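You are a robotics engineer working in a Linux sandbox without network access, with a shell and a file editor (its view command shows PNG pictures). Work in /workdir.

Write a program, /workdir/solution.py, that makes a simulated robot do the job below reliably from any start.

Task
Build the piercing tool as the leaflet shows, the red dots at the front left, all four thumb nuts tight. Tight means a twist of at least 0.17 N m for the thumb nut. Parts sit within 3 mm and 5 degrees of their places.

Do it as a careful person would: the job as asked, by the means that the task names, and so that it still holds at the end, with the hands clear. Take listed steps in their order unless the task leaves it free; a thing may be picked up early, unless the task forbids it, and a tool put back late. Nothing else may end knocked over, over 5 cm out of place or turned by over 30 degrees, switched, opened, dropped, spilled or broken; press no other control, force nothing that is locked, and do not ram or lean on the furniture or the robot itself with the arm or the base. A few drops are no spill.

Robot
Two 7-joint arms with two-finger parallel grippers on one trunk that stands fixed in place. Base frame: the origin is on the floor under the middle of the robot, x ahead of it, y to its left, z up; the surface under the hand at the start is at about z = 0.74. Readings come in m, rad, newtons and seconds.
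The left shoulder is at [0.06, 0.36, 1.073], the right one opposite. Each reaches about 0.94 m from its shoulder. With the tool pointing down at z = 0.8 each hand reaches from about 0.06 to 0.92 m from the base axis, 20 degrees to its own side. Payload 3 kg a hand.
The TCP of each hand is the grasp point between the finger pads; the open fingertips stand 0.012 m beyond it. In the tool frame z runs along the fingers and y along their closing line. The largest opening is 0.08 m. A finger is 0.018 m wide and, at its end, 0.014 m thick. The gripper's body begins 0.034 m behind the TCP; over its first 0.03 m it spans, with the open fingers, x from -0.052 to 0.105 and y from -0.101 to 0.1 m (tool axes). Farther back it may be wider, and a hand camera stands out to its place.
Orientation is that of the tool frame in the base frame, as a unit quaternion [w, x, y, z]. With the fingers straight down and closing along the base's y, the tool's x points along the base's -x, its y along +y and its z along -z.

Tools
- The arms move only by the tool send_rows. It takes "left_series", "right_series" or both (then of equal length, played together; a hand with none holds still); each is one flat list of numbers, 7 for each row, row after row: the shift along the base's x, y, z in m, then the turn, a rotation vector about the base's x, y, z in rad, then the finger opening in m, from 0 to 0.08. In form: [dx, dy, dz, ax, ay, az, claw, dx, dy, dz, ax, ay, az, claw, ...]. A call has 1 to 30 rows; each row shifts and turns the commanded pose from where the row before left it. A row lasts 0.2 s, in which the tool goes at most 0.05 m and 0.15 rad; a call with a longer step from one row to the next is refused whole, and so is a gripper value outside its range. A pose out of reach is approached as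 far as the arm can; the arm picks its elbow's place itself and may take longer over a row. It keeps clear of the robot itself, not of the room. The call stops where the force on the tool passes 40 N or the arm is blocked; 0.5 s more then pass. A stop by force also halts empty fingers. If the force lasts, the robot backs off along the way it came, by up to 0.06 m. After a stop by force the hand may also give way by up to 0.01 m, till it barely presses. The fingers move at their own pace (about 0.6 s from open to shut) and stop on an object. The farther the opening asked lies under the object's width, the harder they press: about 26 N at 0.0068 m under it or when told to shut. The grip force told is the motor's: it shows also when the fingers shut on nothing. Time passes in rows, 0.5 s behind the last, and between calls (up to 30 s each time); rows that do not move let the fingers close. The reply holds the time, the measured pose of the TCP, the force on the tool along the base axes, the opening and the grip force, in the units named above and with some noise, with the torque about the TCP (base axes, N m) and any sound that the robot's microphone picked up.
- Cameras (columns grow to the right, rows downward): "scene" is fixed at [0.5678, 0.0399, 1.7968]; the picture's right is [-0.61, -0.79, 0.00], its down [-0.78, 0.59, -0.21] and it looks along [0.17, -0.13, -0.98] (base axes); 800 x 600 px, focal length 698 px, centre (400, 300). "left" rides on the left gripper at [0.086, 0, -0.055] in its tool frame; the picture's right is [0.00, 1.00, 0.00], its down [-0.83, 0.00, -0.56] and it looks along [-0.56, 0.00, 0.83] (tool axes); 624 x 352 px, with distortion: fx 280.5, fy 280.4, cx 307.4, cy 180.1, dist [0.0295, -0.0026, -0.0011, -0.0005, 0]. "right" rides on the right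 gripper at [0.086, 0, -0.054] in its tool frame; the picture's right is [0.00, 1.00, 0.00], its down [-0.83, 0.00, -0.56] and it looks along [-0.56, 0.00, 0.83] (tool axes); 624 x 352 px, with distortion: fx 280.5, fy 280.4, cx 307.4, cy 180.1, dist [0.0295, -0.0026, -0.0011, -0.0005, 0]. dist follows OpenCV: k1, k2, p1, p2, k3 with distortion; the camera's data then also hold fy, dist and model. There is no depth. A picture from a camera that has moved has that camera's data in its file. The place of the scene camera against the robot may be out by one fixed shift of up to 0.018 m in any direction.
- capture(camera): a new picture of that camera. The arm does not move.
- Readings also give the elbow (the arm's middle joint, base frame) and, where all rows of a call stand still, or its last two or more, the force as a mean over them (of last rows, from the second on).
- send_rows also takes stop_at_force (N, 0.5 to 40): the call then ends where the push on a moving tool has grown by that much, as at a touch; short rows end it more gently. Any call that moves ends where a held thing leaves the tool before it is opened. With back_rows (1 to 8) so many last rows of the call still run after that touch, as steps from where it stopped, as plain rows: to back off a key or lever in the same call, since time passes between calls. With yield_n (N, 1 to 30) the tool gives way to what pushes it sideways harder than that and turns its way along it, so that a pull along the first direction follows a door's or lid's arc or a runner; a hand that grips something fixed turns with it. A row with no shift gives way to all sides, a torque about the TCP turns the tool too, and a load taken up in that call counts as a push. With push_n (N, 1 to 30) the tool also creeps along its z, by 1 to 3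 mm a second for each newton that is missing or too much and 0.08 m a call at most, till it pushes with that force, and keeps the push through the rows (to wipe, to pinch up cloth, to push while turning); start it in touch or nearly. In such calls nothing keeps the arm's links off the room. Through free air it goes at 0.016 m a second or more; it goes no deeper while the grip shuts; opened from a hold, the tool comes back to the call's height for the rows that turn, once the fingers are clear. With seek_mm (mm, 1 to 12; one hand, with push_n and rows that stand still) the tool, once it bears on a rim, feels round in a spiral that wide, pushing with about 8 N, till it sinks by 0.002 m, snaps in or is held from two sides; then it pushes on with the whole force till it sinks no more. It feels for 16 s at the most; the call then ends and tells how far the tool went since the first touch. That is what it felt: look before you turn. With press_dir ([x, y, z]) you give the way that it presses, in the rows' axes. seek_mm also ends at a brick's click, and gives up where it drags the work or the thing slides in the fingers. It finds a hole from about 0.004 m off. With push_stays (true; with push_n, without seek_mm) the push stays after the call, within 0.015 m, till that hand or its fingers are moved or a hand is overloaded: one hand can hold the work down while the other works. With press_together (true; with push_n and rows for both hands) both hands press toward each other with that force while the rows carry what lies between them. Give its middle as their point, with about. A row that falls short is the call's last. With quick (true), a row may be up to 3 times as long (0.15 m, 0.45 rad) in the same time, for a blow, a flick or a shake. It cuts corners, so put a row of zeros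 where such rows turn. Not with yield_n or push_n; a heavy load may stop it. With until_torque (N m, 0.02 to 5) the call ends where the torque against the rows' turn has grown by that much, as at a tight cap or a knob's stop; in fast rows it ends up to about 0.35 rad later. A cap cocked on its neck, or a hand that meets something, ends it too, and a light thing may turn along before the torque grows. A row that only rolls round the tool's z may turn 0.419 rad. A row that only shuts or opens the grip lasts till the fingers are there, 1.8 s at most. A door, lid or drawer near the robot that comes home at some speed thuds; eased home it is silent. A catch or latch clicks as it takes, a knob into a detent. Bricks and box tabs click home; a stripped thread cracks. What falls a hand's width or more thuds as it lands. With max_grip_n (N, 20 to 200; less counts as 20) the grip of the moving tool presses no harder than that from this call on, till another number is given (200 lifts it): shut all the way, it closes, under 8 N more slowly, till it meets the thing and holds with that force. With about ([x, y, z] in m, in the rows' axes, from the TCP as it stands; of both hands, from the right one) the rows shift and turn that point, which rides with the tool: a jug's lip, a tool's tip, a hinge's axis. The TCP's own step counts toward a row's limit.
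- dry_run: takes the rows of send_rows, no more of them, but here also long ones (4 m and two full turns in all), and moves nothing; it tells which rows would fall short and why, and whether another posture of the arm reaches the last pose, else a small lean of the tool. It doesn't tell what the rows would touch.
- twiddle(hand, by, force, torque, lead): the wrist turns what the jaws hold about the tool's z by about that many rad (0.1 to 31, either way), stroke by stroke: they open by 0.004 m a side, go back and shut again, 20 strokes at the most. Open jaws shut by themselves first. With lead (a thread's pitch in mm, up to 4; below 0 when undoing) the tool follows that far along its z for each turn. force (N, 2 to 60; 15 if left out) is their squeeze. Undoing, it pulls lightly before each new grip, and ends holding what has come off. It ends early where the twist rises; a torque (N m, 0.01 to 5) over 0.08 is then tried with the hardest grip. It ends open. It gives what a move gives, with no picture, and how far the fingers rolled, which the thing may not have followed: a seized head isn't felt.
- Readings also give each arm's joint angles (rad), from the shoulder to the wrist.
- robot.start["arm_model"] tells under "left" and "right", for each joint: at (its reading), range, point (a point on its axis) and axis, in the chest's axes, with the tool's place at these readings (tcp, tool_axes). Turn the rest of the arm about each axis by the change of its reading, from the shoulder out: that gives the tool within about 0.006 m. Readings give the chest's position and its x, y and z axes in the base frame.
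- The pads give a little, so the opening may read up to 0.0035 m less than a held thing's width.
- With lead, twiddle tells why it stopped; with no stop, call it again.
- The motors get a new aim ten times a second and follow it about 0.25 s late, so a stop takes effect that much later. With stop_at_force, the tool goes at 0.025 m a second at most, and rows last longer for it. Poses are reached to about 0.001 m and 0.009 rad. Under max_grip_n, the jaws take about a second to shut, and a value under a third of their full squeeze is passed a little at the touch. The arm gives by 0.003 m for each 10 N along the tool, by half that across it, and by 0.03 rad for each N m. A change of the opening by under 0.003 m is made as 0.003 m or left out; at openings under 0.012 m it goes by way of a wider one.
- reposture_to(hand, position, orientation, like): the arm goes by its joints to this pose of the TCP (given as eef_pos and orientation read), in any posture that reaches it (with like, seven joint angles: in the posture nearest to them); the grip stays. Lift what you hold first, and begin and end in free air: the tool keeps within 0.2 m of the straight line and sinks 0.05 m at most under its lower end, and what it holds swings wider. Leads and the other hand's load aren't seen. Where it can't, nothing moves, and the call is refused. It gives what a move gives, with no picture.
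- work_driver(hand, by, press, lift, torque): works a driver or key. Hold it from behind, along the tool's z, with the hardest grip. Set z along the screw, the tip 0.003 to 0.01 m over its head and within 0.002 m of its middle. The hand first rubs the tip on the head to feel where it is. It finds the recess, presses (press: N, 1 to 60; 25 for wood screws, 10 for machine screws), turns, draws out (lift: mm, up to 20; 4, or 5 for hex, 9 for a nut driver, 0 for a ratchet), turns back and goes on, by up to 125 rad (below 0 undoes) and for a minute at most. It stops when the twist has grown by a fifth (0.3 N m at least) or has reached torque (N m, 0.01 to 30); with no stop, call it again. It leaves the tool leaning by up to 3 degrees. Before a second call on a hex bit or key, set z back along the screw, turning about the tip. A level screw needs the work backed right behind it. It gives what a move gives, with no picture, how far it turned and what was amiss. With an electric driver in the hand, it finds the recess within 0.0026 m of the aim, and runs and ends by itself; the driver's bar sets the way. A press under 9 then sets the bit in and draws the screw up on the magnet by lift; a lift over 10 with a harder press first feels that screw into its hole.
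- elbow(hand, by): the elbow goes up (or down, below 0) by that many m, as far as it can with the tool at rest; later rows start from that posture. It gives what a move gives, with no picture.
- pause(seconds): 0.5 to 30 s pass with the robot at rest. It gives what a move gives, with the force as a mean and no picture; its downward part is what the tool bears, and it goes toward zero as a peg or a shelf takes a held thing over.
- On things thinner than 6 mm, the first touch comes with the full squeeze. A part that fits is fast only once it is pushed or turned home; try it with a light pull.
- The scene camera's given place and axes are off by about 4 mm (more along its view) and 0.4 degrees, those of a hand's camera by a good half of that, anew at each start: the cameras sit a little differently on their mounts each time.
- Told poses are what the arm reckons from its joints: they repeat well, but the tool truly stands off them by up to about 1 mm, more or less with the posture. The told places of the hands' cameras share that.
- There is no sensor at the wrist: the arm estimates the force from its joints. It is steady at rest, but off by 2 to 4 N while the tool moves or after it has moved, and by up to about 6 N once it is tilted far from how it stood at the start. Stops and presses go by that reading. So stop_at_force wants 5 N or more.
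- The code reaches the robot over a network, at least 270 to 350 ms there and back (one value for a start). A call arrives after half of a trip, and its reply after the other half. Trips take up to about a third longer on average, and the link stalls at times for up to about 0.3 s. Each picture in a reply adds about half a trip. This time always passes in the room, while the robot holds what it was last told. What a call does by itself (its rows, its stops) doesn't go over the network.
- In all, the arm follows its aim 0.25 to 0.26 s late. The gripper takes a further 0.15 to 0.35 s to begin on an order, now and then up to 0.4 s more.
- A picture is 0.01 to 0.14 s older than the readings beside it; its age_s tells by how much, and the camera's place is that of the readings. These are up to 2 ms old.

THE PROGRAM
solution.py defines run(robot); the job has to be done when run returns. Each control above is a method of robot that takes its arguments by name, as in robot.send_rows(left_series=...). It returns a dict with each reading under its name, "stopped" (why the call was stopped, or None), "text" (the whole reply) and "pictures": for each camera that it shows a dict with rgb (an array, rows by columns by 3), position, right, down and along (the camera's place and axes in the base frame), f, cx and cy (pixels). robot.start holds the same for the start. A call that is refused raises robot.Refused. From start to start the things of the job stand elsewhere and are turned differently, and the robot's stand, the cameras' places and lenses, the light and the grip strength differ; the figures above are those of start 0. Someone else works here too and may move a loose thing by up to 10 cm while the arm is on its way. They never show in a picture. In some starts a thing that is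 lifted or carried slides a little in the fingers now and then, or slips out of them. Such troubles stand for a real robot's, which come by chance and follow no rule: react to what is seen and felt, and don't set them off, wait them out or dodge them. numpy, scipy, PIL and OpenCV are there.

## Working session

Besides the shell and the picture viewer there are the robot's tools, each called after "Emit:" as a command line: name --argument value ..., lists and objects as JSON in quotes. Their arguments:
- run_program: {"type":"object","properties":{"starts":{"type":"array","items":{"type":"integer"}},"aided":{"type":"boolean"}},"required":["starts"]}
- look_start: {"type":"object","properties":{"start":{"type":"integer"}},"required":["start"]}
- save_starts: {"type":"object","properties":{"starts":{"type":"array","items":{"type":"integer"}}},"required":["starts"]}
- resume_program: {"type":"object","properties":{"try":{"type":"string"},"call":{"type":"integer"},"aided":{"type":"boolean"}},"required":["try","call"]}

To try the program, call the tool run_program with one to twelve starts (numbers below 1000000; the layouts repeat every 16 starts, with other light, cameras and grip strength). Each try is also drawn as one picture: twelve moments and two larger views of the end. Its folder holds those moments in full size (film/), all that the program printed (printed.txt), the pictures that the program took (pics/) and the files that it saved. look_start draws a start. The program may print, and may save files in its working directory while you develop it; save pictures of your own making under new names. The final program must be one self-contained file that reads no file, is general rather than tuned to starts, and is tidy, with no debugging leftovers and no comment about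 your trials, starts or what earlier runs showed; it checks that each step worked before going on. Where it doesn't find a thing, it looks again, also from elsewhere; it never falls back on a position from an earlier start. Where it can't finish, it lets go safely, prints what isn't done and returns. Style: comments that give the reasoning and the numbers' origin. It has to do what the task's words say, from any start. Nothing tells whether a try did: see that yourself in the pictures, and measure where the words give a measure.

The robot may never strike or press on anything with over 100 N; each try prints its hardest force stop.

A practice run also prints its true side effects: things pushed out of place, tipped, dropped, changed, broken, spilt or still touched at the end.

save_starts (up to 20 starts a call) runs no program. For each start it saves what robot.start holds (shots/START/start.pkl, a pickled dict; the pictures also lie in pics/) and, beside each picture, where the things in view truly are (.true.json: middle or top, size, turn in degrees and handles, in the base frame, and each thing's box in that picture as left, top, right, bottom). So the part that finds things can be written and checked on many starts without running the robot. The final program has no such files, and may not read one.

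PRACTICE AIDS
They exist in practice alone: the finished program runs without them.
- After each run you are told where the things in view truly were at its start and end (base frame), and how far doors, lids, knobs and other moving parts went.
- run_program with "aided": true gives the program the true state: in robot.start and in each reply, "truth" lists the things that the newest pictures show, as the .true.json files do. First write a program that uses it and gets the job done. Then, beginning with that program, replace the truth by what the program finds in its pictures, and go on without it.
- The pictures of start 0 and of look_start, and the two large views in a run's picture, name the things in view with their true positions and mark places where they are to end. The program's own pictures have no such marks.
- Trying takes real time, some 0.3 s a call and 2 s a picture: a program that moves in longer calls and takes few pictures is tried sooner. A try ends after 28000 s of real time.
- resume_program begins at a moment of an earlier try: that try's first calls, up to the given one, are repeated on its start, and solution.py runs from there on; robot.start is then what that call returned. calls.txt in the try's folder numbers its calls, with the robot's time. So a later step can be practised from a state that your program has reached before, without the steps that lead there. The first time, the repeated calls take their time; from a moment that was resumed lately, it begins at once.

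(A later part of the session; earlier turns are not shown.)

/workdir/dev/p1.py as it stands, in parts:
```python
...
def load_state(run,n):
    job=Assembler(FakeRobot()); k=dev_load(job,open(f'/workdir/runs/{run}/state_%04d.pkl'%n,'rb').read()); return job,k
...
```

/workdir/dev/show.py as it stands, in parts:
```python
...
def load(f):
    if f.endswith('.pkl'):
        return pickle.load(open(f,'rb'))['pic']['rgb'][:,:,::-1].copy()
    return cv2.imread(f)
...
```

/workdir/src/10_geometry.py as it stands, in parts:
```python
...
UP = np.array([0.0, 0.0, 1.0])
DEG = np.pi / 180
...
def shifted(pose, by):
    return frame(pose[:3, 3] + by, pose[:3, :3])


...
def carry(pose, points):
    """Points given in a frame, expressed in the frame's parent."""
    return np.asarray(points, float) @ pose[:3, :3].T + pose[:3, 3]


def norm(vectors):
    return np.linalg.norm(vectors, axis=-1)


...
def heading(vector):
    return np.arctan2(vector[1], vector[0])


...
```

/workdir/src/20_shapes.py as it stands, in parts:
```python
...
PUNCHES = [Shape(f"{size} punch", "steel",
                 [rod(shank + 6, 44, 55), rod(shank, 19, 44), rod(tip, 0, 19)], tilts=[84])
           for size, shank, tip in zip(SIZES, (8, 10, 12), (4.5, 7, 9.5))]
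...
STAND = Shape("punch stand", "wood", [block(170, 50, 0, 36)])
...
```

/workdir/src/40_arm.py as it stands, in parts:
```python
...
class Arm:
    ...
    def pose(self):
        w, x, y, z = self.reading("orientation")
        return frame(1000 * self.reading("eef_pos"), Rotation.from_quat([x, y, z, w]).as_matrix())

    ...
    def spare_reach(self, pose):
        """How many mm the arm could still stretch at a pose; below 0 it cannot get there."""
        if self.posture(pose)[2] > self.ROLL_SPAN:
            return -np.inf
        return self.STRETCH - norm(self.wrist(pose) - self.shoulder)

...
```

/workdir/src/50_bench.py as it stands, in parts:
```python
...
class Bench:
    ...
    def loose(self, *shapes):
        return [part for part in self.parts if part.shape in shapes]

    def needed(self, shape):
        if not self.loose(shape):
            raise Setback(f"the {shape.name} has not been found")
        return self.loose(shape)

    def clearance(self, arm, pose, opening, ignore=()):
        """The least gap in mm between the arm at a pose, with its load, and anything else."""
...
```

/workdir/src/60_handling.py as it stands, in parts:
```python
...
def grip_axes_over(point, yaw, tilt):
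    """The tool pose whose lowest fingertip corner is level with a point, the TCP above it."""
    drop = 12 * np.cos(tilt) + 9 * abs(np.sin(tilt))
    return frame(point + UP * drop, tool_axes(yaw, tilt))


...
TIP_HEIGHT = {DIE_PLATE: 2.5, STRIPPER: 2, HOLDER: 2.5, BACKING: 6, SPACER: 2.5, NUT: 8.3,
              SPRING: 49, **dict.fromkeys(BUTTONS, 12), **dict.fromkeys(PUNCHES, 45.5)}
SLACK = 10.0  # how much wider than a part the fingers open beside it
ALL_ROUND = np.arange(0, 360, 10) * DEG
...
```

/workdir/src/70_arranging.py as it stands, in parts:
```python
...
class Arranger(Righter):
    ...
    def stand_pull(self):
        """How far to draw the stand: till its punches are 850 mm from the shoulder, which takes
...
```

```bash
cd /workdir && cat src/30_vision.py; cat dev/t_common.py dev/ed.py dev/p1.py dev/mkstate.py dev/build.py
```

```text
# ---------------------------------------------------------------- pictures

class Mount:
    """How a hand camera truly sits, relative to its told place and axes."""

    # The task puts the error at some 2 to 3 mm and a quarter of a degree.
    SPREAD = np.array([3, 3, 3, 0.006, 0.006, 0.006])

    def __init__(self):
        self.error = np.zeros(6)


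# Colours as logs of red over green, of blue over green and of brightness, each less the table's
# in the same picture, which takes out light and colour cast. Ranges as measured on the parts.
COLOURS = {
    "blue": ((-0.60, 0.22, -9), (-0.08, 0.70, 9)),
    "brass": ((0.05, -1.20, -9), (0.45, -0.36, 9)),
    "wood": ((0.22, -0.38, -9), (0.45, -0.15, 9)),
    "steel": ((0.045, -0.06, -0.7), (0.16, 0.12, 9)),
    "black": ((0.02, -0.02, -9), (0.18, 0.16, -0.3)),
    "red": ((0.45, -0.80, -9), (9, 0.60, 9)),
}
# The stretch of the table between its front edge and the leaflet, as far as the arms reach.
AREA_LOW, AREA_HIGH = np.array([540.0, -680.0]), np.array([1000.0, 440.0])


def area_grid(step, z):
    x, y = np.meshgrid(*map(np.arange, AREA_LOW, AREA_HIGH, (step, step)), indexing="ij")
    return np.stack([x, y, np.full(x.shape, z)], -1)


def floor_plan(parts):
    """A function that tells how far points lie from the nearest of the parts, seen from above."""
    free = np.ones(np.flip(AREA_HIGH - AREA_LOW).astype(int), np.uint8)
    for part in parts:
        corners = carry(part.pose, np.vstack(part.shape.hulls))[:, :2] - AREA_LOW
        cv2.fillConvexPoly(free, cv2.convexHull(corners.round().astype(np.int32)), 0)
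    distances = cv2.distanceTransform(free, cv2.DIST_L2, 5)

    def distance(points):
        at = (points[..., :2] - AREA_LOW).astype(int).clip(0, np.flip(free.shape) - 1)
        return distances[at[..., 1], at[..., 0]]
    return distance


class View:
    """A picture with all that is needed to lay shapes into it."""

    def __init__(self, picture, mount, tool, opening):
        axes = np.column_stack([picture["right"], picture["down"], picture["along"]])
        self.told = frame(1000 * np.asarray(picture["position"]), turn(turn_vector(axes)))
        self.focal = np.array([picture["f"], picture.get("fy", picture["f"])])
        self.centre = np.array([picture["cx"], picture["cy"]])
        self.distortion = picture.get("dist", np.zeros(5))
        self.mount, self.tool = mount, tool
        self.fingers = [carry(tool, hull_of(solid)) for solid in finger_solids(opening)]
        self.image = cv2.GaussianBlur(picture["rgb"].astype(np.float32) / 255, (0, 0), 0.6)
        self.tints = None

    @property
    def pose(self):
        return self.told @ frame(self.mount.error[:3], turn(self.mount.error[3:]))

    def project(self, points):
        local = carry(inverse(self.pose), points)
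        depth = local[..., 2].clip(1e-3)
        x, y = (local[..., 0] / depth).clip(-2, 2), (local[..., 1] / depth).clip(-2, 2)
        k1, k2, p1, p2, k3 = self.distortion
        square = x * x + y * y
        gain = 1 + square * (k1 + square * (k2 + square * k3))
        bent = np.stack([x * gain + 2 * p1 * x * y + p2 * (square + 2 * x * x),
                         y * gain + 2 * p2 * x * y + p1 * (square + 2 * y * y)], -1)
        return bent * self.focal + self.centre

    def shows(self, points, others=(), blots=()):
        """Which points are in the picture, and behind neither a finger nor one of the others.

        Blots are parts whose whole image is left out, whatever lies before or behind.
        """
        clear = np.zeros(self.image.shape[:2], np.uint8)
        clear[3:-3, 3:-3] = 1
        for hull in self.fingers + [carry(p.pose, hull) for p in blots for hull in p.shape.hulls]:
            hull = hull[carry(inverse(self.pose), hull)[:, 2] > 10]
            if len(hull):
                pixels = self.project(hull).round().astype(np.int32)
                cv2.fillConvexPoly(clear, cv2.convexHull(pixels), 0)
        pixels = self.project(points).round().astype(int).clip(0, np.flip(clear.shape) - 1)
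        shown, eye = clear[pixels[..., 1], pixels[..., 0]] > 0, self.pose[:3, 3]
        if others and shown.any():
            middle = points[shown].mean(0)
            ray, spread = unit(middle - eye), norm(points[shown] - middle).max()
            for other in others:
                if norm(np.cross(other.middle - eye, ray)) < other.shape.radius + spread:
                    local = inverse(other.pose)
                    shown[shown] = ~hidden_by(other.shape.solids, carry(local, points[shown]),
                                              carry(local, eye), 0.8)
        return shown

    @staticmethod
    def sample(image, pixels):
        pixels = np.atleast_3d(pixels.T).T.astype(np.float32)
        return cv2.remap(image, pixels[..., 0], pixels[..., 1], cv2.INTER_LINEAR)

    def has_colour(self, colour, points):
        if self.tints is None:
            red, green, blue = cv2.split(np.log(cv2.GaussianBlur(self.image, (0, 0), 0.7) + 0.02))
            tints = cv2.merge([red - green, blue - green, green])
            grid = area_grid(6, TABLE)
            table = self.sample(tints, self.project(grid))[self.shows(grid)]
            # Shadows outnumber highlights, so the lit table lies above the median brightness.
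            self.tints = tints - np.float32([*np.median(table[:, :2], 0),
                                             np.percentile(table[:, 2], 70)])
        low, high = COLOURS[colour]
        tints = self.sample(self.tints, self.project(points)).reshape(points.shape)
        return ((tints > low) & (tints < high)).all(-1)

    def match(self, part, others, reach):
        """Look across each visible edge of a part, up to reach pixels off, for the picture's edge.

        Returns the points, their trust, the unit normals in the picture, and the offsets in
        pixels and the contrasts of what was found along these.
        """
        edges = part.shape.edges(carry(inverse(part.pose), self.pose[:3, 3]))
        points = carry(part.pose, edges[:, :3])
        shown = self.shows(points, [other for other in others if other is not part])
        points, edges = points[shown], edges[shown]
        tangents, trust = edges[:, 3:6] @ part.pose[:3, :3].T, edges[:, 6]
        if not len(points):
            return points, trust, np.zeros((0, 2)), np.zeros(0), np.zeros(0)
        pixels = self.project(points)
        ahead = unit(self.project(points + 0.1 * tangents) - pixels)
        normals = ahead[:, ::-1] * (1, -1)
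        offsets = np.arange(-reach - 1, reach + 1.01, 0.5)
        line = pixels[:, None] + normals[:, None] * offsets[:, None]
        before, on, after = (self.sample(self.image, line + k * ahead[:, None]) for k in (-1, 0, 1))
        profile = (before + on + after) / 3
        across = norm(profile[:, 2:] - profile[:, :-2])
        # What changes along the edge as well is grain, wear or some other edge that crosses it.
        strength = across - 0.5 * norm(after - before)[:, 1:-1] / 2
        peaks = (across[:, 1:-1] >= across[:, :-2]) & (across[:, 1:-1] > across[:, 2:])
        nearness = np.exp(-0.5 * (offsets[2:-2] / (0.6 * reach)) ** 2)
        best = np.argmax(peaks * strength[:, 1:-1] * nearness, 1)
        rows = np.arange(len(points))
        low, top, high = (across[rows, best + k] for k in range(3))
        fine = 0.25 * (low - high) / np.minimum(low - 2 * top + high, -1e-9)
        contrasts = peaks[rows, best] * strength[rows, best + 1]
        return points, trust, normals, offsets[best + 2] + fine.clip(-0.25, 0.25), contrasts


GRAIN = 0.012  # contrast from one pixel to the next that a picture's grain seldom passes
# How far a fit may take a part from where it is expected: shifts in mm, then turns in rad.
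ON_TABLE = np.array([20, 20, 1e-3, 1e-5, 1e-5, 0.3])


def fit(parts, views, others=(), spread=ON_TABLE, axes=np.eye(3), mounts=(), reaches=(5, 3, 2, 1.5)):
    """Move the parts, and the cameras' mounts if given, until their edges lie on the pictures'.

    Gauss-Newton with Cauchy weights; each round looks for the edges anew and less far off.
    The spread holds along the given axes.
    """
    unknowns = list(parts) + list(mounts)
    spreads = np.concatenate([spread] * len(parts) + [Mount.SPREAD] * len(mounts))
    gone = np.concatenate([np.zeros(6 * len(parts))] + [mount.error for mount in mounts])
    scene = list(dict.fromkeys([*parts, *others]))
    for reach in reaches:
        slopes, misses, weights = [], [], []
        for view, part in itertools.product(views, parts):
            points, trust, normals, offsets, contrasts = view.match(part, scene, reach)
            camera = view.pose
            local = carry(inverse(camera), points)
            pull = np.column_stack([normals, -(normals * local[:, :2]).sum(1) / local[:, 2]])
            pull *= view.focal[0] / local[:, 2:]  # pixels for each mm that the point moves
            slope = np.zeros((len(points), len(unknowns), 6))
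            if view.mount in mounts:
                slope[:, unknowns.index(view.mount)] = -np.hstack([pull, np.cross(local, pull)])
            pull = pull @ camera[:3, :3].T
            slope[:, unknowns.index(part)] = np.hstack(
                [pull @ axes, np.cross(points - part.middle, pull) @ axes])
            slopes.append(slope.reshape(len(points), len(gone)))
            misses.append(offsets)
            weights.append(trust * (contrasts / GRAIN / 3 - 0.2).clip(0, 1))
        slope, miss, weight = np.vstack(slopes) * spreads, np.hstack(misses), np.hstack(weights)
        step = np.zeros(len(gone))
        for scale in np.geomspace(reach / 2, reach / 4, 6):
            weighted = slope.T * weight / (1 + ((miss - slope @ step) / scale) ** 2)
            step = np.linalg.solve(weighted @ slope + np.eye(len(gone)),
                                   weighted @ miss - gone / spreads)
        step *= spreads
        gone += step
        for unknown, change in zip(unknowns, step.reshape(-1, 6)):
            if unknown in mounts:
                unknown.error = unknown.error + change
            else:
                spin, middle = turn(axes @ change[3:]), unknown.middle
                unknown.pose = frame(middle + axes @ change[:3] - spin @ middle, spin) @ unknown.pose


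def support(part, views, others=()):
    """The shares of a part's edges and of its colour that the pictures bear out."""
    others = [other for other in others if other is not part]
    borne, edges, paint = 0, 0, []
    for view in views:
        _, trust, _, offsets, contrasts = view.match(part, others, 2)
        borne += trust @ ((contrasts > GRAIN) & (np.abs(offsets) < 0.8))
        edges += trust.sum()
        # The top face has the truest colour, where the camera looks well onto it.
        towards = unit(carry(inverse(part.pose), view.pose[:3, 3]) - UP * part.shape.top)
        points = carry(part.pose, part.shape.paint if towards[2] > 0.4 else part.shape.core)
        paint.extend(view.has_colour(part.shape.colour, points)[view.shows(points, others)])
    return borne / (edges + 3), sum(paint) / (len(paint) + 2)


def proposals(shape, rest, views, known, ground=None):
    """Places, best first, where the views agree on a shape's colour in a level cut through it.

    Rest is its pose over the origin; ground is a known part that it may lie on.
    """
    step, upright = 1.5 if shape.round else 3.0, rest[2, 2] > 0.99
    level = carry(rest, UP * (shape.top - 0.6 if upright else shape.height / 2))[2]
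    grid = area_grid(step, level)
    shown = [view.shows(grid, blots=[part for part in known if part is not ground])
             for view in views]
    votes = sum(seen & view.has_colour(shape.colour, grid) for view, seen in zip(views, shown))
    evidence = votes / (sum(shown) + 0.3)

    span = np.arange(-shape.radius, shape.radius, 1.0)
    cut = np.array(list(itertools.product(span, span, [level])))
    local = carry(inverse(rest), cut)
    depth = distance_to(shape.solids[:len(shape.solids) if shape.round else 1], local)
    solid = distance_to(shape.holes, local) > 0.8 if upright and shape.holes else True
    inside, around = (cut[chosen][::max(1, chosen.sum() // 60) | 1, :2]
                      for chosen in ((depth < -0.5) & solid, abs(depth - 4) < 0.5))
    blur = int(shape.width / step) | 1
    cells = np.argwhere(cv2.blur(evidence, (blur, blur)) > 0.15)
    if ground:
        cells = cells[floor_plan([ground])(AREA_LOW + step * cells) < 2]
    yaws = np.arange(-180, 0, 3) if not shape.round else [0] if upright else np.arange(0, 360, 10)
    scored = []
    for yaw in np.array(yaws) * DEG:
        def mean(points):
            at = cells[:, None] + (points @ turn(UP * yaw)[:2, :2].T / step).round().astype(int)
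            at = at.clip(0, np.array(evidence.shape) - 1)
            return evidence[at[..., 0], at[..., 1]].mean(1)
        scored.append(np.column_stack([mean(inside) - 0.7 * mean(around), cells,
                                       np.full(len(cells), yaw)]))
    scored = np.vstack(scored)
    while len(scored) and scored[:, 0].max() > 0.15:
        best = scored[scored[:, 0].argmax()]
        yield flat(*(AREA_LOW + step * best[1:3]), 0, best[3])
        scored = scored[step * norm(scored[:, 1:3] - best[1:3]) > 0.8 * shape.width]


def dot_shows(part, views):
    """Whether a plate's red dot, if it has one, shows where its pose puts it."""
    if not part.shape.dot:
        return True
    dot = carry(part.pose, [part.shape.dot])
    votes = [view.has_colour("red", dot)[0] for view in views if view.shows(dot)[0]]
    return sum(votes) > 0.25 * len(votes)


def trial_fits(shape, poses, views, known, far=()):
    """(share of edges, share of colour, part) for a fit from each pose, best first."""
    trials = [Part(shape, pose) for pose in poses]
    for trial in trials:
        fit([trial], views, known, reaches=(*far, 7, 5, 3, 2, 1.5))
    return sorted(((*support(trial, views, known), trial) for trial in trials),
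                  key=lambda entry: -entry[0])


def sightings(wanted, views, known, tilt, base, ground):
    """(score, part) for whatever looks like one of the wanted parts at that tilt and height."""
    shapes = list(dict.fromkeys(part.shape for part in wanted))
    typical, lying = shapes[len(shapes) // 2], np.sin(tilt) > 0.1
    places = proposals(typical, typical.resting(tilt, base), views, known, ground)
    for place, shape in itertools.product(
            itertools.islice(places, len(wanted) + (3 if typical.round else 1)), shapes):
        rest = shape.resting(tilt, base)
        if shape.round:
            poses = [place @ flat(0, 0, 0, spin * DEG) @ rest
                     for spin in (range(0, 360, 60) if lying else [0])]
        else:
            # Colour tells a plate's place only roughly: first find its sides, then its ends.
            sides = [place @ flat(0, y, 0) @ rest for y in (0, -8, 8)]
            plate = trial_fits(shape, sides, views, known)[0][2]
            poses = [plate.pose @ flat(x, 0, 0, spin * DEG)
                     for x in range(-21, 22, 7) for spin in ((0, 180) if shape.dot else (0,))]
        for edges, paint, trial in trial_fits(shape, poses, views, known):
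            # A lying part shows mostly its flanks, whose edges are faint.
            if (edges > (0.33 if lying else 0.45) and paint > 0.3 and dot_shows(trial, views)
                    and trial.middle[0] > AREA_LOW[0]
                    and not any(part.overlaps(trial) for part in known)):
                yield edges, trial


def search(wanted, views, known, rests):
    """Give the wanted parts, which all look alike but for their size, the best places seen.

    Each of the rests is a tilt, a height and the known part that offers this height, if any.
    """
    found = [sighting for rest in rests for sighting in sightings(wanted, views, known, *rest)]
    placed = []
    for _, trial in sorted(found, key=lambda entry: -entry[0]):
        free = [part for part in wanted if part.shape is trial.shape and part not in placed]
        if free and not any(part.overlaps(trial) for part in placed):
            free[0].pose = trial.pose
            placed.append(free[0])
    return placed


import pickle, time
np.set_printoptions(precision=2,suppress=True,linewidth=200)
DEV=dict(n=0,job=None,t=time.time(),STATE=None)
SH={s.name:s for s in [BOLSTER,DIE_PLATE,STRIPPER,HOLDER,BACKING,*BUTTONS,*PUNCHES,SPACER,NUT,SPRING,STAND]}
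def dev_built(job):
    n=len(job.bolster.shape.solids)-len(BOLSTER.solids); k=0
    while n>0: n-=len(SEATS[k].shape.solids); k+=1
    return k
def dev_shape(k):
    sh=BOLSTER
    for s in SEATS[:k]: sh=sh.joined(s.shape,s.x,s.z)
    return sh
def dev_state(job):
    ix=job.parts.index
    return pickle.dumps(dict(parts=[(p.name,p.pose) for p in job.parts],missing=[(p.name,p.pose) for p in job.missing],built=dev_built(job),site=job.site,drawn=job.stand_drawn,
        arms=[(a.mount.error,ix(a.load) if a.load else None,a.grip,a.opening,a.origin) for a in (job.left,job.right)]))
def dev_load(job,state):
    d=pickle.loads(state)
    job.parts,job.missing=([Part(SH[n],T) for n,T in d[k]] for k in ('parts','missing'))
    job.bolster=[p for p in job.parts+job.missing if p.shape is BOLSTER][0]; job.bolster.shape=dev_shape(d['built'])
    job.site,job.stand_drawn=d['site'],d['drawn']
    if job.site is not None: job.reserved=[Part(BOLSTER,job.site)]
    for a,(m,l,g,o,*lv) in zip((job.left,job.right),d['arms']):
        a.origin=lv[0] if lv and np.shape(lv[0])==(4,4) else np.eye(4); a.start_joints=[0.152,0.031,0.108,2.224,-0.005,0.887,0.262] if a is job.left else [0.248,-0.145,0.094,2.197,0.016,1.091,0.333]; a.mount.error=m; a.load=None if l is None else job.parts[l]; a.grip=g; a.opening=o
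    return d['built']
def dev_install():
    f=open('trace.txt','w')
    def log(*a): print(*a,file=f,flush=True)
    DEV['log']=log
    init=Assembler.__init__
    def init2(self,robot): init(self,robot); DEV['job']=self
    Assembler.__init__=init2
    call=Link.call
    def call2(self,control,**a):
        r=call(self,control,**a); DEV['n']+=1; DEV['last']=r; R=self.readings
        side='left' if ('left_series' in a or a.get('hand')=='left' or a.get('camera')=='left') else 'right'
        opts={k:v for k,v in a.items() if not k.endswith('series') and k not in('camera','hand')}
        rows=np.reshape(a.get(side+'_series',np.zeros(7)),(-1,7))
        extra={k:v for k,v in r.items() if k not in ('text','pictures','taken','time_s','truth') and not k.startswith(('stop','left_','right_','chest','left joints','right joints'))}
        log(DEV['n'],R['time_s'],control,side[0],len(rows),rows[:,:3].sum(0)*1000,round(rows[-1,6]*1000,1),opts or '','->',np.array(R[side+'_eef_pos'])*1000,'F',R[side+'_wrist_force'],'w',round(R[side+'_gripper_width']*1000,1),R[side+'_grip_force'],'J',np.round(R[side+'_joint angles'],1),(r.get('stopped') or '')[:110],extra or '')
        s=r.get('stopped') or ''
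        if s and not any(k in s for k in('as much as was asked','it sank','torque asked','held thing left')): print('STOP',DEV['n'],s[:110])
        return r
    Link.call=call2
    look=Arm.look
    def look2(self):
        v=look(self); r=DEV['last']; v.n=DEV['n']
        pickle.dump(dict(n=DEV['n'],side=self.side,pic=r['pictures'][self.side],truth=r.get('truth'),tool=self.pose,width=self.width,state=dev_state(DEV['job'])),open('look_%04d.pkl'%DEV['n'],'wb'))
        return v
    Arm.look=look2
    def wrap(name):
        fn=getattr(Assembler,name)
        def w(self,*a,**k):
            log('#',name,[getattr(x,'name',None) or getattr(x,'side','') for x in a],'real',round(time.time()-DEV['t']))
            if name in('install','bring_bolster','bring_stand','tighten','press_home'): open('state_%04d.pkl'%DEV['n'],'wb').write(dev_state(self))
            g=a[0].grip if name=='measure_grip' else None
            r=fn(self,*a,**k)
            if name=='measure_grip': log('#   grip change',a[0].grip[:3,3]-g[:3,3],turn_vector(a[0].grip[:3,:3]@g[:3,:3].T)/DEG)
            if name=='shows_on': log('#   seen',r)
            if name=='choose': log('#   chose',r[0].side,r[1].middle,'tilt',round(norm(r[0].posture(r[2])[0])/DEG))
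            return r
        setattr(Assembler,name,w)
    for n in 'survey take put_down measure_grip sight_tool shows_on choose install press_home tighten let_go bring_bolster bring_stand bring_plate pull_pillar free set_up move_fallen'.split(): wrap(n)
    sup=support
    def sup2(part,views,others=()):
        r=sup(part,views,others)
        if len(views)==1: log('#   support',part.name,np.round(r,2),part.pose[:3,3])
        return r
    globals()['support']=sup2
    sinit=Setback.__init__
    def s2(self,*a): sinit(self,*a); log('# SETBACK',*a)
    Setback.__init__=s2
dev_install()
def sub(fn,a,b):
    fn='/workdir/src/'+fn if not fn.startswith(('/','dev')) else fn
    s=open(fn).read(); assert s.count(a)==1,(fn,a[:60],s.count(a)); open(fn,'w').write(s.replace(a,b))
def between(fn,a,b,new):
    """replace from marker a up to (not including) marker b; b None = end"""
    fn='/workdir/src/'+fn if not fn.startswith(('/','dev')) else fn
    s=open(fn).read(); assert s.count(a)==1,(fn,a,s.count(a)); i=s.index(a); j=len(s) if b is None else s.index(b,i+1)
    open(fn,'w').write(s[:i]+new+s[j:])
S,V,A,B,H,R,G,M='20_shapes.py 30_vision.py 40_arm.py 50_bench.py 60_handling.py 65_righting.py 70_arranging.py 80_assembling.py'.split()
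exec(open('/workdir/dev/lib.py').read())
def load_state(run,n):
    job=Assembler(FakeRobot()); k=dev_load(job,open(f'/workdir/runs/{run}/state_%04d.pkl'%n,'rb').read()); return job,k
if __name__=='__main__':
  for run,n in (('041_start66',1554),('041_start68',554),('041_start69',413)):
    job,k=load_state(run,n); seat=SEATS[k]; part=job.loose(seat.shape)[0]; arm=job.right
    print(run,seat.name,part.pose[:3,3],heading(part.pose[:3,0])/DEG,'bolster',job.bolster.pose[:3,3],heading(job.bolster.pose[:3,0])/DEG)
    place=job.place_of(seat)
    for tilt in (0,14,20):
      for end in (0,np.pi):
        for nm,pose in (('from',part.pose),('to',place)):
            tool=grip_axes_over(carry(pose,(0,0,TIP_HEIGHT[part.shape])),heading(pose[:3,0])+end,tilt*DEG)
            print(tilt,round(end/DEG),nm,'spare',round(arm.spare_reach(tool),1),'roll',round(arm.posture(tool)[2]/DEG),'gap',round(job.clearance(arm,tool,part.shape.width+SLACK,[part]),1),end=' | ')
        print()
import sys,pickle
d=f'/workdir/runs/{sys.argv[1]}/'
st=pickle.load(open(d+'look_%04d.pkl'%int(sys.argv[2]),'rb'))['state'] if len(sys.argv)>2 else open(d+'state.pkl','rb').read()
open('/workdir/dev/t_state.py','w').write('STATE='+repr(st)+'\n')
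L=open(d+'calls.txt').read().strip().split('\n'); print('calls',len(L),L[-1])
import sys,glob
# usage: build.py [test file ...]  -> solution.py
src=''.join(open(f).read() for f in sorted(glob.glob('/workdir/src/*.py')))
for t in sys.argv[1:]: src+='\n\n'+open(t).read()
open('/workdir/solution.py','w').write(src.rstrip()+'\n')
compile(src,'solution.py','exec')
```

```bash
cd /workdir && cat dev/lib.py; ls runs/044_start76 | grep state; cat runs/044_start76/printed.txt | head -30; ls runs/044_start73 | grep state; cat runs/044_start73/printed.txt | head -10
```

```text
import glob,pickle,time,sys,os
exec(''.join(open(f).read() for f in sorted(glob.glob('/workdir/src/*.py'))))
exec(open('/workdir/dev/t_common.py').read().replace('\ndev_install()\n','\n'))
def draw(v,parts,others=None,sc=2,reach=2,crop=None):
    im=cv2.resize((v.image*255).astype(np.uint8)[...,::-1],None,fx=sc,fy=sc,interpolation=cv2.INTER_CUBIC)
    box=[]
    for p in parts:
        pts,tr,n,off,ok=v.match(p,others or parts,reach); ok=ok>GRAIN
        if not len(pts): continue
        uv=v.project(pts); box.append(uv)
        for q,o,k in zip(uv,off,ok):
            cv2.circle(im,tuple(np.round((q+0.5)*sc-0.5).astype(int)),1 if sc>2 else 0,(0,255,0) if k and abs(o)<0.7 else (255,0,255),-1)
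    if crop and box:
        b=np.vstack(box); a=np.clip((b.min(0)-crop)*sc,0,None).astype(int); e=((b.max(0)+crop)*sc).astype(int); im=im[a[1]:e[1],a[0]:e[0]]
    return np.ascontiguousarray(im[::-1,::-1])
def sheet(ims,fn='/workdir/v/a.png',W=1900):
    rows=[];cur=[];w=0
    for im in ims:
        im=im[:,:W]
        if w+im.shape[1]>W and cur: rows.append(cur);cur=[];w=0
        cur.append(im);w+=im.shape[1]
    rows.append(cur); out=[]; W=max(sum(i.shape[1] for i in r) for r in rows)
    for r in rows:
        H=max(i.shape[0] for i in r); o=np.zeros((H,W,3),np.uint8); x=0
        for i in r: o[:i.shape[0],x:x+i.shape[1]]=i; x+=i.shape[1]
        out.append(o)
    cv2.imwrite(fn,np.vstack(out))
class FakeRobot:
    class Refused(Exception): pass
    def __init__(s): s.start=pickle.load(open('/workdir/shots/0/start.pkl','rb'))
def load_look(f,M=None):
    d=pickle.load(open(f,'rb')); job=Assembler(FakeRobot()); dev_load(job,d['state']); arm=getattr(job,d['side'])
    v=View(d['pic'],M[d['side']] if M else arm.mount,d['tool'],d['width']); v.d=d; v.n=d['n']; v.job=job; v.arm=arm; v.parts=job.parts
    q=Rotation.from_matrix(d['tool'][:3,:3]).as_quat()
    arm.link.readings={**arm.link.readings,d['side']+'_eef_pos':d['tool'][:3,3]/1000,d['side']+'_orientation':[q[3],*q[:3]],d['side']+'_gripper_width':d['width']/1000}
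    arm.aim=arm.pose
    if arm.load: arm.load.pose=d['tool']@arm.grip
    return v
def load_looks(run,lo=0,hi=10**9,M=None):
    return [load_look(f,M) for f in sorted(glob.glob(f'/workdir/runs/{run}/look_*.pkl')) if lo<=int(f[-8:-4])<=hi]
state_0095.pkl
state_0198.pkl
state_0350.pkl
state_0403.pkl
state_0459.pkl
state_0515.pkl
state_0569.pkl
state_0625.pkl
state_0682.pkl
state_0736.pkl
setback: the right arm did not get to its goal (stopped in row 5 (right hand): the held thing left the tool; the commanded pose is now the measured one)
setback: the punch stand is out of reach
setback: the punch stand is out of reach
setback: the punch stand is out of reach
setback: the punch stand is out of reach
setback: the punch stand is out of reach
setback: the punch stand is out of reach
setback: the punch stand is out of reach
setback: the punch stand is out of reach
eight attempts have failed; not done: die plate, small die button, medium die button, large die button, left spacer, right spacer, stripper plate, lower left thumb nut, lower right thumb nut, left die spring, right die spring, punch holder, small punch, medium punch, large punch, backing plate, upper left thumb nut, upper right thumb nut
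state_0046.pkl
state_0114.pkl
state_0260.pkl
state_0291.pkl
setback: the small die button does not show where it should be
Traceback (most recent call last):
  File "solution.py", line 1786, in run
    job.attempt(job.install, seat)
    ~~~~~~~~~~~^^^^^^^^^^^^^^^^^^^
  File "solution.py", line 1774, in attempt
```

```bash
cd /workdir && df -h . | tail -1; du -sh runs; ls runs; cat dev/looks.py dev/tr.py
```

```text
/dev/vda        252G  5.8G   76G   8% /
4.3G	runs
030_start0
031_start0
032_start33
032_start34
032_start35
033_start33
033_start35
033_start36
033_start37
033_start38
033_start39
033_start40
033_start41
033_start42
033_start43
034_start48
034_start50
034_start55
034_start61
035_start48
036_start55
037_start55
038_start55
039_start0
040_start61
041_start64
041_start65
041_start66
041_start67
041_start68
041_start69
041_start70
041_start71
042_start67
043_start67
044_start66
044_start68
044_start69
044_start71
044_start72
044_start73
044_start74
044_start75
044_start76
044_start77
044_start78
044_start79
exec(open('/workdir/dev/lib.py').read())
ims=[]
for a in sys.argv[1:]:
    if '_' in a: run=a; continue
    v=load_look(f'/workdir/runs/{run}/look_%04d.pkl'%int(a))
    im=draw(v,v.parts if os.environ.get('D','0')=='1' else [],sc=float(os.environ.get('SC',1.5)))
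    cv2.putText(im,run+' '+a,(5,25),0,0.8,(0,255,255),2); ims.append(im)
sheet(ims)
import sys,re
# tr.py RUN lo hi : trace lines between calls
run,lo,hi=sys.argv[1],int(sys.argv[2]),int(sys.argv[3]); n=0
for l in open(f'/workdir/runs/{run}/trace.txt'):
    m=re.match(r'(\d+) ',l)
    if m: n=int(m.group(1))
    if lo<=n<=hi:
        l=re.sub(r'\s+',' ',l).replace('send_rows ','').replace('[ ','[').replace(' ]',']').replace("'stop_at_force'",'saf')
        if len(sys.argv)<5: l=re.sub(r' J \[[^]]*\]','',l)
        if 'capture' in l: l=' '.join(l.split()[:4])
        print(l[:230])
```

```bash
cd /workdir && cat > /tmp/a.py <<'E'
__name__='x'
exec(open('/workdir/dev/p1.py').read())
job,k=load_state('044_start76',403)
arm=job.left
for p in job.parts: print(p.name,p.middle,round(heading(p.pose[:3,0])/DEG))
stand=job.needed(STAND)[0]
print('pull',job.stand_pull())
for punch in job.loose(*PUNCHES):
  print(punch.name, norm((punch.middle-arm.shoulder)[:2]))
  for tilt in (20,28,35,42,48):
    out=[]
    for yaw in ALL_ROUND:
        tool=grip_axes_over(carry(punch.pose,(0,0,TIP_HEIGHT[punch.shape])),yaw,tilt*DEG)
        sp=min(arm.spare_reach(tool), arm.spare_reach(shifted(tool, 60 * UP)))
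        if sp>0: out.append((round(yaw/DEG),round(sp),round(job.clearance(arm,tool,punch.shape.width+SLACK,[punch]),1)))
    print('  ',tilt,out)
E
python3 /tmp/a.py; ls runs/044_start76 | head -5; ls runs/044_start76/film
```

```text
bolster [697.9  -45.24 795.5 ] -90
punch holder [ 796.86 -466.83  761.  ] -10
punch stand [927.98 136.63 758.  ] -101
stripper plate [ 774.85 -335.58  745.  ] -92
die plate [ 890.86 -338.84  747.  ] -60
backing plate [ 691.03 -309.32  749.5 ] -111
die spring [631.14 224.43 770.5 ] -84
die spring [710.21 187.62 770.5 ] -56
thumb nut [600.14 -98.76 747.5 ] 174
thumb nut [600.02 -29.05 747.5 ] 134
large die button [767.41 124.19 751.  ] -12
small die button [680.24 130.3  751.  ] 135
medium die button [609.92  91.18 751.  ] 160
spacer [618.71  32.42 746.  ] -7
spacer [800.13 170.56 746.  ] -73
small punch [927.96 136.56 773.5 ] -3
large punch [937.15 185.81 773.5 ] 3
medium punch [918.91  87.12 773.5 ] -6
thumb nut [ 656.81 -212.48  752.42] -110
thumb nut [ 598.12 -224.68  747.5 ] 6
pull [-36.8    9.47   0.  ]
small punch 896.2556373962666
   20 []
   28 []
   35 []
   42 [(160, 5, np.float64(10.3)), (170, 6, np.float64(13.5)), (180, 4, np.float64(3.1))]
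   48 [(160, 8, np.float64(9.7)), (170, 8, np.float64(4.5)), (180, 8, np.float64(1.2)), (190, 4, np.float64(-5.9))]
large punch 894.2820502641981
   20 []
   28 []
   35 [(170, 0, np.float64(13.8))]
   42 [(160, 7, np.float64(14.5)), (170, 8, np.float64(13.3)), (180, 7, np.float64(9.9)), (190, 3, np.float64(8.8))]
   48 [(160, 10, np.float64(14.5)), (170, 10, np.float64(12.9)), (180, 10, np.float64(9.3)), (190, 8, np.float64(7.5)), (200, 2, np.float64(7.6))]
medium punch 901.2150470184922
   20 []
   28 []
   35 []
   42 [(160, 1, np.float64(2.5)), (170, 0, np.float64(-12.9))]
   48 [(150, 3, np.float64(7.6)), (160, 4, np.float64(-15.8)), (170, 4, np.float64(-29.2)), (180, 2, np.float64(-33.9))]
calls.txt
film
film.png
look_0003.pkl
look_0005.pkl
00_0s.png
01_41s.png
02_115s.png
03_171s.png
04_250s.png
05_350s.png
06_459s.png
07_627s.png
08_865s.png
09_1065s.png
10_1257s.png
11_1409s.png
```

```bash
cd /workdir && ls shots | tr '\n' ' '; python3 - <<'E'
import json,glob,numpy as np
d=json.load(open(sorted(glob.glob('/workdir/shots/0/pics/*scene.true.json'))[0]))
print(type(d)); print(str(d)[:1500])
E
```

```text
0 1 10 11 12 13 14 15 2 3 4 5 6 7 8 9 <class 'dict'>
{'time_s': 0.0, 'things': [{'name': 'bolster', 'centre': [0.793, -0.109, 0.796], 'size': [0.236, 0.084, 0.112], 'yaw': -82.0, 'tilt': 0, 'foot_top_z': [0.74, 0.852], 'box': [314, 201, 457, 341]}, {'name': 'die plate', 'centre': [0.901, -0.27, 0.747], 'size': [0.126, 0.044, 0.014], 'yaw': -92.0, 'tilt': 0, 'foot_top_z': [0.74, 0.754], 'box': [387, 130, 464, 195]}, {'name': 'small die button', 'centre': [0.678, 0.186, 0.751], 'size': [0.014, 0.014, 0.022], 'yaw': -86.0, 'tilt': 0, 'foot_top_z': [0.74, 0.762], 'box': [268, 443, 280, 453]}, {'name': 'small punch', 'centre': [0.881, 0.172, 0.773], 'size': [0.014,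 0.014, 0.055], 'yaw': -118.0, 'tilt': 0, 'foot_top_z': [0.746, 0.801], 'box': [192, 324, 205, 335]}, {'name': 'medium die button', 'centre': [0.754, 0.067, 0.751], 'size': [0.016, 0.016, 0.022], 'yaw': -124.0, 'tilt': 0, 'foot_top_z': [0.74, 0.762], 'box': [303, 353, 316, 365]}, {'name': 'medium punch', 'centre': [0.857, 0.128, 0.773], 'size': [0.016, 0.016, 0.055], 'yaw': -118.0, 'tilt': 0, 'foot_top_z': [0.746, 0.801], 'box': [225, 318, 239, 331]}, {'name': 'large die button', 'centre': [0.782, 0.107, 0.751], 'size': [0.02, 0.02, 0.022], 'yaw': -69.0, 'tilt': 0, 'foot_top_z': [0.74, 0.762], 'box': [269, 353, 285, 367]}, {'name': 'large punch', 'centre': [0.904, 0.216, 0.773], 'size': [0.018, 0.018, 0.055], 'yaw': -118.0, 'tilt': 0, 'foot_top_z': [0.746, 0.801], 'box': [156, 328, 173, 341]}, {'name': 'spacer', 'centre': [0.608, -0.054, 0.746], 'size': [0.019, 0.019, 0.01
```

```bash
cd /workdir && python3 - <<'E'
import json,glob,numpy as np
for s in range(16):
    T={}
    for f in glob.glob(f'/workdir/shots/{s}/pics/*.true.json'):
        for t in json.load(open(f))['things']: T[t['name']]=t
    o=[]
    for n,sh in (('punch stand',360),('small punch',360),('medium punch',360),('large punch',360),('die plate',-360),('stripper plate',-360),('punch holder',-360),('backing plate',-360),('bolster',-360),('bolster',360)):
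        k=[x for x in T if x.startswith(n)]
        if k:
            c=np.array(T[k[0]]['centre'])*1000; o.append('%s %d'%(n[:9],np.hypot(c[0]-60,c[1]-sh)))
        else: o.append(n[:9]+' ?')
    print(s,' | '.join(o))
print(T.keys())
E
```

```text
0 punch sta ? | small pun 842 | medium pu 830 | large pun 856 | die plate 845 | stripper  690 | punch hol 722 | backing p 594 | bolster 774 | bolster 870
1 punch sta ? | small pun 870 | medium pu 899 | large pun 842 | die plate 863 | stripper  728 | punch hol 673 | backing p 581 | bolster 742 | bolster 866
2 punch sta ? | small pun 801 | medium pu 808 | large pun 798 | die plate 868 | stripper  764 | punch hol 719 | backing p 633 | bolster 798 | bolster 889
3 punch sta ? | small pun 817 | medium pu 833 | large pun 805 | die plate 808 | stripper  655 | punch hol 642 | backing p 543 | bolster 766 | bolster 866
4 punch sta ? | small pun 858 | medium pu 883 | large pun 834 | die plate 807 | stripper  723 | punch hol 776 | backing p 626 | bolster 740 | bolster 828
5 punch sta ? | small pun 856 | medium pu 876 | large pun 840 | die plate 851 | stripper  705 | punch hol 682 | backing p 566 | bolster 740 | bolster 861
6 punch sta ? | small pun 873 | medium pu 855 | large pun 895 | die plate 871 | stripper  756 | punch hol 701 | backing p 653 | bolster 755 | bolster 853
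7 punch sta ? | small pun 839 | medium pu 848 | large pun 831 | die plate 809 | stripper  704 | punch hol 770 | backing p 581 | bolster 780 | bolster 870
8 punch sta ? | small pun 877 | medium pu 887 | large pun 870 | die plate 848 | stripper  710 | punch hol 732 | backing p 582 | bolster 744 | bolster 830
9 punch sta ? | small pun 869 | medium pu 896 | large pun 843 | die plate 863 | stripper  794 | punch hol 748 | backing p 606 | bolster 798 | bolster 903
10 punch sta ? | small pun 856 | medium pu 894 | large pun 819 | die plate 866 | stripper  725 | punch hol 658 | backing p 574 | bolster 749 | bolster 857
11 punch sta ? | small pun 877 | medium pu 895 | large pun 860 | die plate 843 | stripper  714 | punch hol 774 | backing p 597 | bolster 791 | bolster 893
12 punch sta ? | small pun 895 | medium pu 900 | large pun 893 | die plate 831 | stripper  715 | punch hol 744 | backing p 633 | bolster 798 | bolster 901
13 punch sta ? | small pun 852 | medium pu 853 | large pun 854 | die plate 844 | stripper  704 | punch hol 626 | backing p 555 | bolster 796 | bolster 898
14 punch sta ? | small pun 865 | medium pu 877 | large pun 854 | die plate 830 | stripper  742 | punch hol 711 | backing p 534 | bolster 728 | bolster 855
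15 punch sta ? | small pun 832 | medium pu 824 | large pun 844 | die plate 832 | stripper  682 | punch hol 821 | backing p 557 | bolster 786 | bolster 882
dict_keys(['bolster', 'die plate', 'small die button', 'small punch', 'medium die button', 'medium punch', 'large die button', 'large punch', 'spacer', 'stripper plate', 'die spring', 'punch holder', 'backing plate', 'thumb nut'])
```

```bash
cd /workdir && cat dev/slips.py; for r in 032 033 034 041 044; do python3 dev/slips.py $r; done 2>&1 | cut -c1-220
```

```text
import re,sys,glob
for run in sys.argv[1:]:
  for f in sorted(glob.glob(f'/workdir/runs/{run}*/trace.txt')):
    L=open(f).read().split('\n'); take=None; t0=0
    for i,l in enumerate(L):
        if l.startswith('# take'): take=l[7:45]; pos0=None
        m=re.match(r'(\d+) ([\d.]+) send_rows \w (\d+) (\[.*?\]) ([\d.]+) .*-> (\[.*?\]) F',l)
        if m and take and pos0 is None and m.group(5)=='0.0': pos0=m.group(6); t0=float(m.group(2))
        if 'held thing left' in l and m:
            print(f.split('/')[-2],take,'call',m.group(1),'dt',round(float(m.group(2))-t0,1),'from',re.sub(r'\s+',' ',pos0),'at',re.sub(r'\s+',' ',m.group(6)),'move',re.sub(r'\s+',' ',m.group(4)))
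032_start33 ['left', 'medium die button', ''] real call 41 dt 4.5 from [778.1 28.1 764.6] at [758.2 96.4 836.5] move [-38.62 131.89 0. ]
032_start35 ['right', 'thumb nut', ''] real 109 call 75 dt 6.9 from [646.4 -20.5 760.1] at [ 590. -161.5 788.4] move [ 0. 0. -59.]
032_start35 ['left', 'large die button', ''] real  call 317 dt 3.2 from [763.2 131.7 765.6] at [763. 131.7 836.1] move [ 0. 0. 55.99]
033_start33 ['right', 'thumb nut', ''] real 162 call 40 dt 1.5 from [ 654.8 -169.8 760. ] at [ 655.1 -169.4 775.2] move [ 0. 0. 15.]
033_start33 ['left', 'die spring', ''] real 256 call 98 dt 3.2 from [655.8 237.1 800.8] at [655.5 237.4 919.8] move [ 0. 0. 104.]
033_start33 ['left', 'small die button', ''] real  call 194 dt 2.9 from [799.2 203.8 763.9] at [798.4 204.7 842.6] move [ 0. 0. 65.]
033_start33 ['right', 'stripper plate', ''] real 5 call 318 dt 3.1 from [ 788.6 -355. 753.5] at [ 788.6 -355.4 856.6] move [ 0. 0. 114.5]
033_start33 ['left', 'medium die button', ''] real call 380 dt 13.1 from [778.1 27.5 763.8] at [777.2 29.5 788.5] move [ 0. 0. -59.]
033_start35 ['right', 'punch holder', ''] real 374 call 181 dt 1.5 from [ 692.2 -457.1 754.1] at [ 692.8 -457. 769.2] move [ 0. 0. 15.]
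033_start35 ['left', 'die spring', ''] real 476 call 263 dt 12.3 from [717.2 245.6 800.9] at [717.3 245.3 871.6] move [ 59.94 49.87 -48.3 ]
033_start39 ['left', 'die spring', ''] real 527 call 267 dt 1.6 from [800.3 251.2 800.8] at [800.6 251.4 815.8] move [ 0. 0. 15.]
033_start39 ['left', 'medium die button', ''] real call 418 dt 15.1 from [744.4 93.4 763. ] at [744. 93. 774.6] move [ 0. 0. 125.4]
033_start40 ['right', 'backing plate', ''] real 63 call 366 dt 2.3 from [ 603.1 -438. 757.6] at [ 603.6 -436.9 778.4] move [ 0. 0. 119.6]
033_start42 ['right', 'thumb nut', ''] real 441 call 219 dt 15.9 from [ 611.8 -123.4 760.6] at [ 612.1 -123. 773.4] move [ 0. 0. 118.78]
041_start64 ['right', 'stripper plate', ''] real 9 call 504 dt 3.2 from [ 750.7 -370.9 754.6] at [ 751.2 -371.8 854.8] move [ 0. 0. 111.46]
041_start65 ['left', 'spacer', ''] real 339 call 182 dt 4.3 from [693.9 69.4 754.9] at [680. 150.2 786.9] move [-14.2 80.44 0. ]
041_start65 ['left', 'small die button', ''] real  call 358 dt 5.1 from [788.9 251. 763.5] at [754.1 145.9 888.6] move [ -84.43 -252.56 0. ]
041_start67 ['left', 'die spring', ''] real 1498 call 585 dt 2.9 from [716.8 245.9 800.5] at [716.3 245.5 892.4] move [ 0. 0. 113.5]
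041_start69 ['right', 'die plate', ''] real 1761 call 1388 dt 2.8 from [ 810.6 -210.1 754. ] at [ 810.4 -210. 785.2] move [ 0. 0. 16.5]
041_start69 ['right', 'die plate', ''] real 1761 call 1389 dt 3.4 from [ 810.6 -210.1 754. ] at [ 399.9 449.2 1050.4] move [0. 0. 0.]
044_start69 ['right', 'thumb nut', ''] real 363 call 100 dt 2.0 from [667.7 -7.9 760.3] at [ 401.1 449. 1050.2] move [0. 0. 0.]
044_start69 ['right', 'punch holder', ''] real 150 call 800 dt 1.6 from [ 729.8 -521.5 754.1] at [ 730.1 -521.5 769.7] move [ 0. 0. 15.]
044_start76 ['right', 'thumb nut', ''] real 413 call 143 dt 4.3 from [ 722.4 -101.4 760.3] at [ 664.9 -201.5 792.6] move [ -62.12 -108.19 0. ]
044_start77 ['right', 'punch holder', ''] real 121 call 646 dt 15.6 from [ 676. -474.6 754.7] at [694.5 -28.7 878.5] move [54.01 0.68 -1.98]
044_start78 ['right', 'thumb nut', ''] real 1038 call 553 dt 25.9 from [614.7 -72. 759.9] at [702.2 23.1 867.1] move [ 0. 0. 30.47]
044_start79 ['right', 'stripper plate', ''] real 7 call 411 dt 2.9 from [ 741.7 -355.1 754.3] at [ 741.5 -355.3 850.2] move [ 0. 0. 111.16]
044_start79 ['right', 'thumb nut', ''] real 1042 call 547 dt 10.0 from [595.6 -70.7 759.8] at [687.4 -99.4 838.7] move [ 0.37 -0.15 -1.77]
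044_start79 ['left', 'die spring', ''] real 2960 call 1238 dt 2.7 from [ 591.9 -150.4 802.5] at [ 591.5 -149.9 876.4] move [ 0. 0. 113.89]
```

```bash
cd /workdir && python3 dev/tr.py 044_start77 634 650; echo; python3 dev/tr.py 044_start79 538 552
```

```text
634 1293.0 r 1 [0. 0. 0.] 54.0 -> [676.1 -474.2 784.5] F [-1.0, 1.9, 0.5] w 54.0 0.0 
635 1295.7 r 9 [0.1 0.05 -30.] 54.0 {saf: 10} -> [676.1 -474.6 754.7] F [0.2, 1.4, 1.0] w 54.0 0.1 
636 1297.7 r 1 [0. 0. 0.] 0.0 -> [676. -474.6 754.7] F [-0.1, 2.0, 0.8] w 43.9 32.4 
637 1299.2 r 3 [0. 0. 15.] 0.0 -> [676.2 -474.2 769.4] F [0.3, 0.7, -4.4] w 43.9 33.1 
638 1301.1 r 5 [0. 0. 114.2] 0.0 -> [675.5 -474.9 882.9] F [0.2, 2.2, -4.2] w 43.9 33.1 
639 1305.8 r 18 [30.1 445.74 0.] 0.0 -> [706.8 -28.1 882.5] F [0.1, 0.3, -4.1] w 43.9 33.2 
640 1306.8 r 1 [0. 0. -10.] 0.0 -> [706.8 -27.9 873.1] F [0.3, -0.1, -3.8] w 43.9 33.4 
641 1306.8 capture r
# measure_grip ['right', ''] real 1232 
# support punch holder [0.72 0.87] [706.81 -28.12 852.82] 
# grip change [-0.16 -0.12 5.58] [-0.02 0.45 -0.02] 
# sight_tool [''] real 1232 
# support bolster [0. 0.] [706.44 -28.75 740.] 
642 1308.5 r 1 [0. 0. 15.59] 0.0 -> [706.7 -28.1 888.8] F [2.1, 1.9, -5.2] w 43.9 33.2 
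643 1310.1 r 3 [-55.12 -0.39 0.] 0.0 -> [651.3 -29. 888.9] F [-0.4, 1.4, -5.0] w 43.9 32.8 
644 1311.1 r 1 [0. 0. -10.] 0.0 -> [651.6 -28.9 878.6] F [-0.5, 1.2, -4.9] w 43.9 32.9 
645 1311.1 capture r
# measure_grip ['right', ''] real 1236 
# support punch holder [0.67 0.88] [651.25 -29.23 858.43] 
# grip change [0.24 0.39 -0.11] [-0.26 -0.08 0.07] 
# sight_tool [''] real 1236 
# support bolster [0.73 0.11] [705.16 -28.75 740.14] 
646 1313.3 r 5 [54.01 0.68 -1.98] 0.0 -> [694.5 -28.7 878.5] F [1.7, -0.3, -0.1] w 0.0 25.2 stopped in row 5 (right hand): the held thing left the tool; the commanded pose is now the measured one 
647 1314.3 r 1 [10.86 0.61 -3.19] 0.0 -> [706. -28.3 875.3] F [0.8, 1.9, -0.4] w 0.0 25.9 
648 1315.4 r 1 [-0.64 0.21 0.01] 0.0 -> [705. -28.1 875.2] F [1.9, 1.6, -2.1] w 0.0 24.9 
649 1319.4 r 16 [0. 0. -32.] 0.0 {saf: 6} -> [704.8 -27.5 843.5] F [-0.2, 2.1, 0.2] w 0.0 25.5 
650 1322.6 r 12 [0. 0. 36.] 0.0 {saf: 15} -> [704.7 -27.8 879.3] F [-1.1, 0.6, -2.5] w 0.0 24.3 

538 1050.5 capture r
# support thumb nut [0.8 0.95] [595.5 -70.37 740.] 
539 1052.6 r 1 [0. 0. 0.] 35.0 -> [595.4 -70.8 790.5] F [0.4, 0.7, -2.2] w 34.9 0.0 
540 1055.2 r 9 [-0.04 -0.23 -30.] 35.0 {saf: 10} -> [595.5 -70.7 759.7] F [-0.8, 0.7, -1.4] w 34.9 0.1 
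541 1056.6 r 1 [0. 0. 0.] 0.0 -> [595.6 -70.7 759.8] F [-0.8, 0.6, -1.5] w 23.8 41.8 
542 1058.0 r 3 [0. 0. 15.] 0.0 -> [595.4 -71.1 775.] F [1.2, 0.0, -0.8] w 23.8 42.2 
543 1059.6 r 4 [0. 0. 91.5] 0.0 -> [595. -71.5 866.5] F [0.9, -0.1, -2.6] w 23.8 41.8 
544 1063.4 r 15 [91.66 -29.4 0.] 0.0 -> [686.6 -100.5 866.8] F [-1.1, -0.8, -2.1] w 23.4 42.5 
545 1064.8 r 3 [0. 0. -30.] 0.0 -> [687. -100.8 836.5] F [-1.1, 1.2, -2.3] w 23.4 41.3 
546 1064.8 capture r
# measure_grip ['right', ''] real 1055 
# support thumb nut [0.17 0.29] [686.53 -100.45 816.77] 
# grip change [-0.49 0.02 -0.07] [-0.01 -0.12 -0.] 
# sight_tool [''] real 1055 
# support bolster [0.79 0.42] [684. -47.83 740.24] 
547 1066.6 r 1 [0.37 -0.15 -1.77] 0.0 -> [687.4 -99.4 838.7] F [0.6, 1.2, -1.7] w 0.0 32.4 stopped in row 1 (right hand): the held thing left the tool; the commanded pose is now the measured one 
548 1067.6 r 1 [0.13 -0.52 -5.67] 0.0 -> [688.6 -99.2 838.6] F [-1.0, 1.6, 10.2] w 0.0 32.6 
549 1068.6 r 1 [-1.07 -0.72 -5.57] 0.0 -> [688.4 -98.8 838.4] F [0.3, 3.4, 17.9] w 0.0 32.8 
550 1069.5 r 1 [-0.87 -1.12 -5.37] 0.0 -> [688.8 -98.1 838.2] F [0.3, 3.4, 27.4] w 0.0 32.6 
551 1070.9 r 4 [0. 0. -7.5] 0.0 {saf: 6} -> [689.5 -98.1 838.7] F [-0.4, 1.3, 3.7] w 0.0 33.2 stopped in row 3 (right hand): the force on the tool changed by as much as was asked; the commanded pose now l 
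552 1088.1 r 1 [0. 0. 0.] 0.0 {'push_n': 8, 'seek_mm': 2.5, 'press_dir': [0, 0, -1]} -> [688.2 -97.1 838.6] F [-0.3, 0.7, 5.1] w 0.0 32.6 {'the right tool went since the first touch': [-0.0016, 0.0008, 0.0]} 
```

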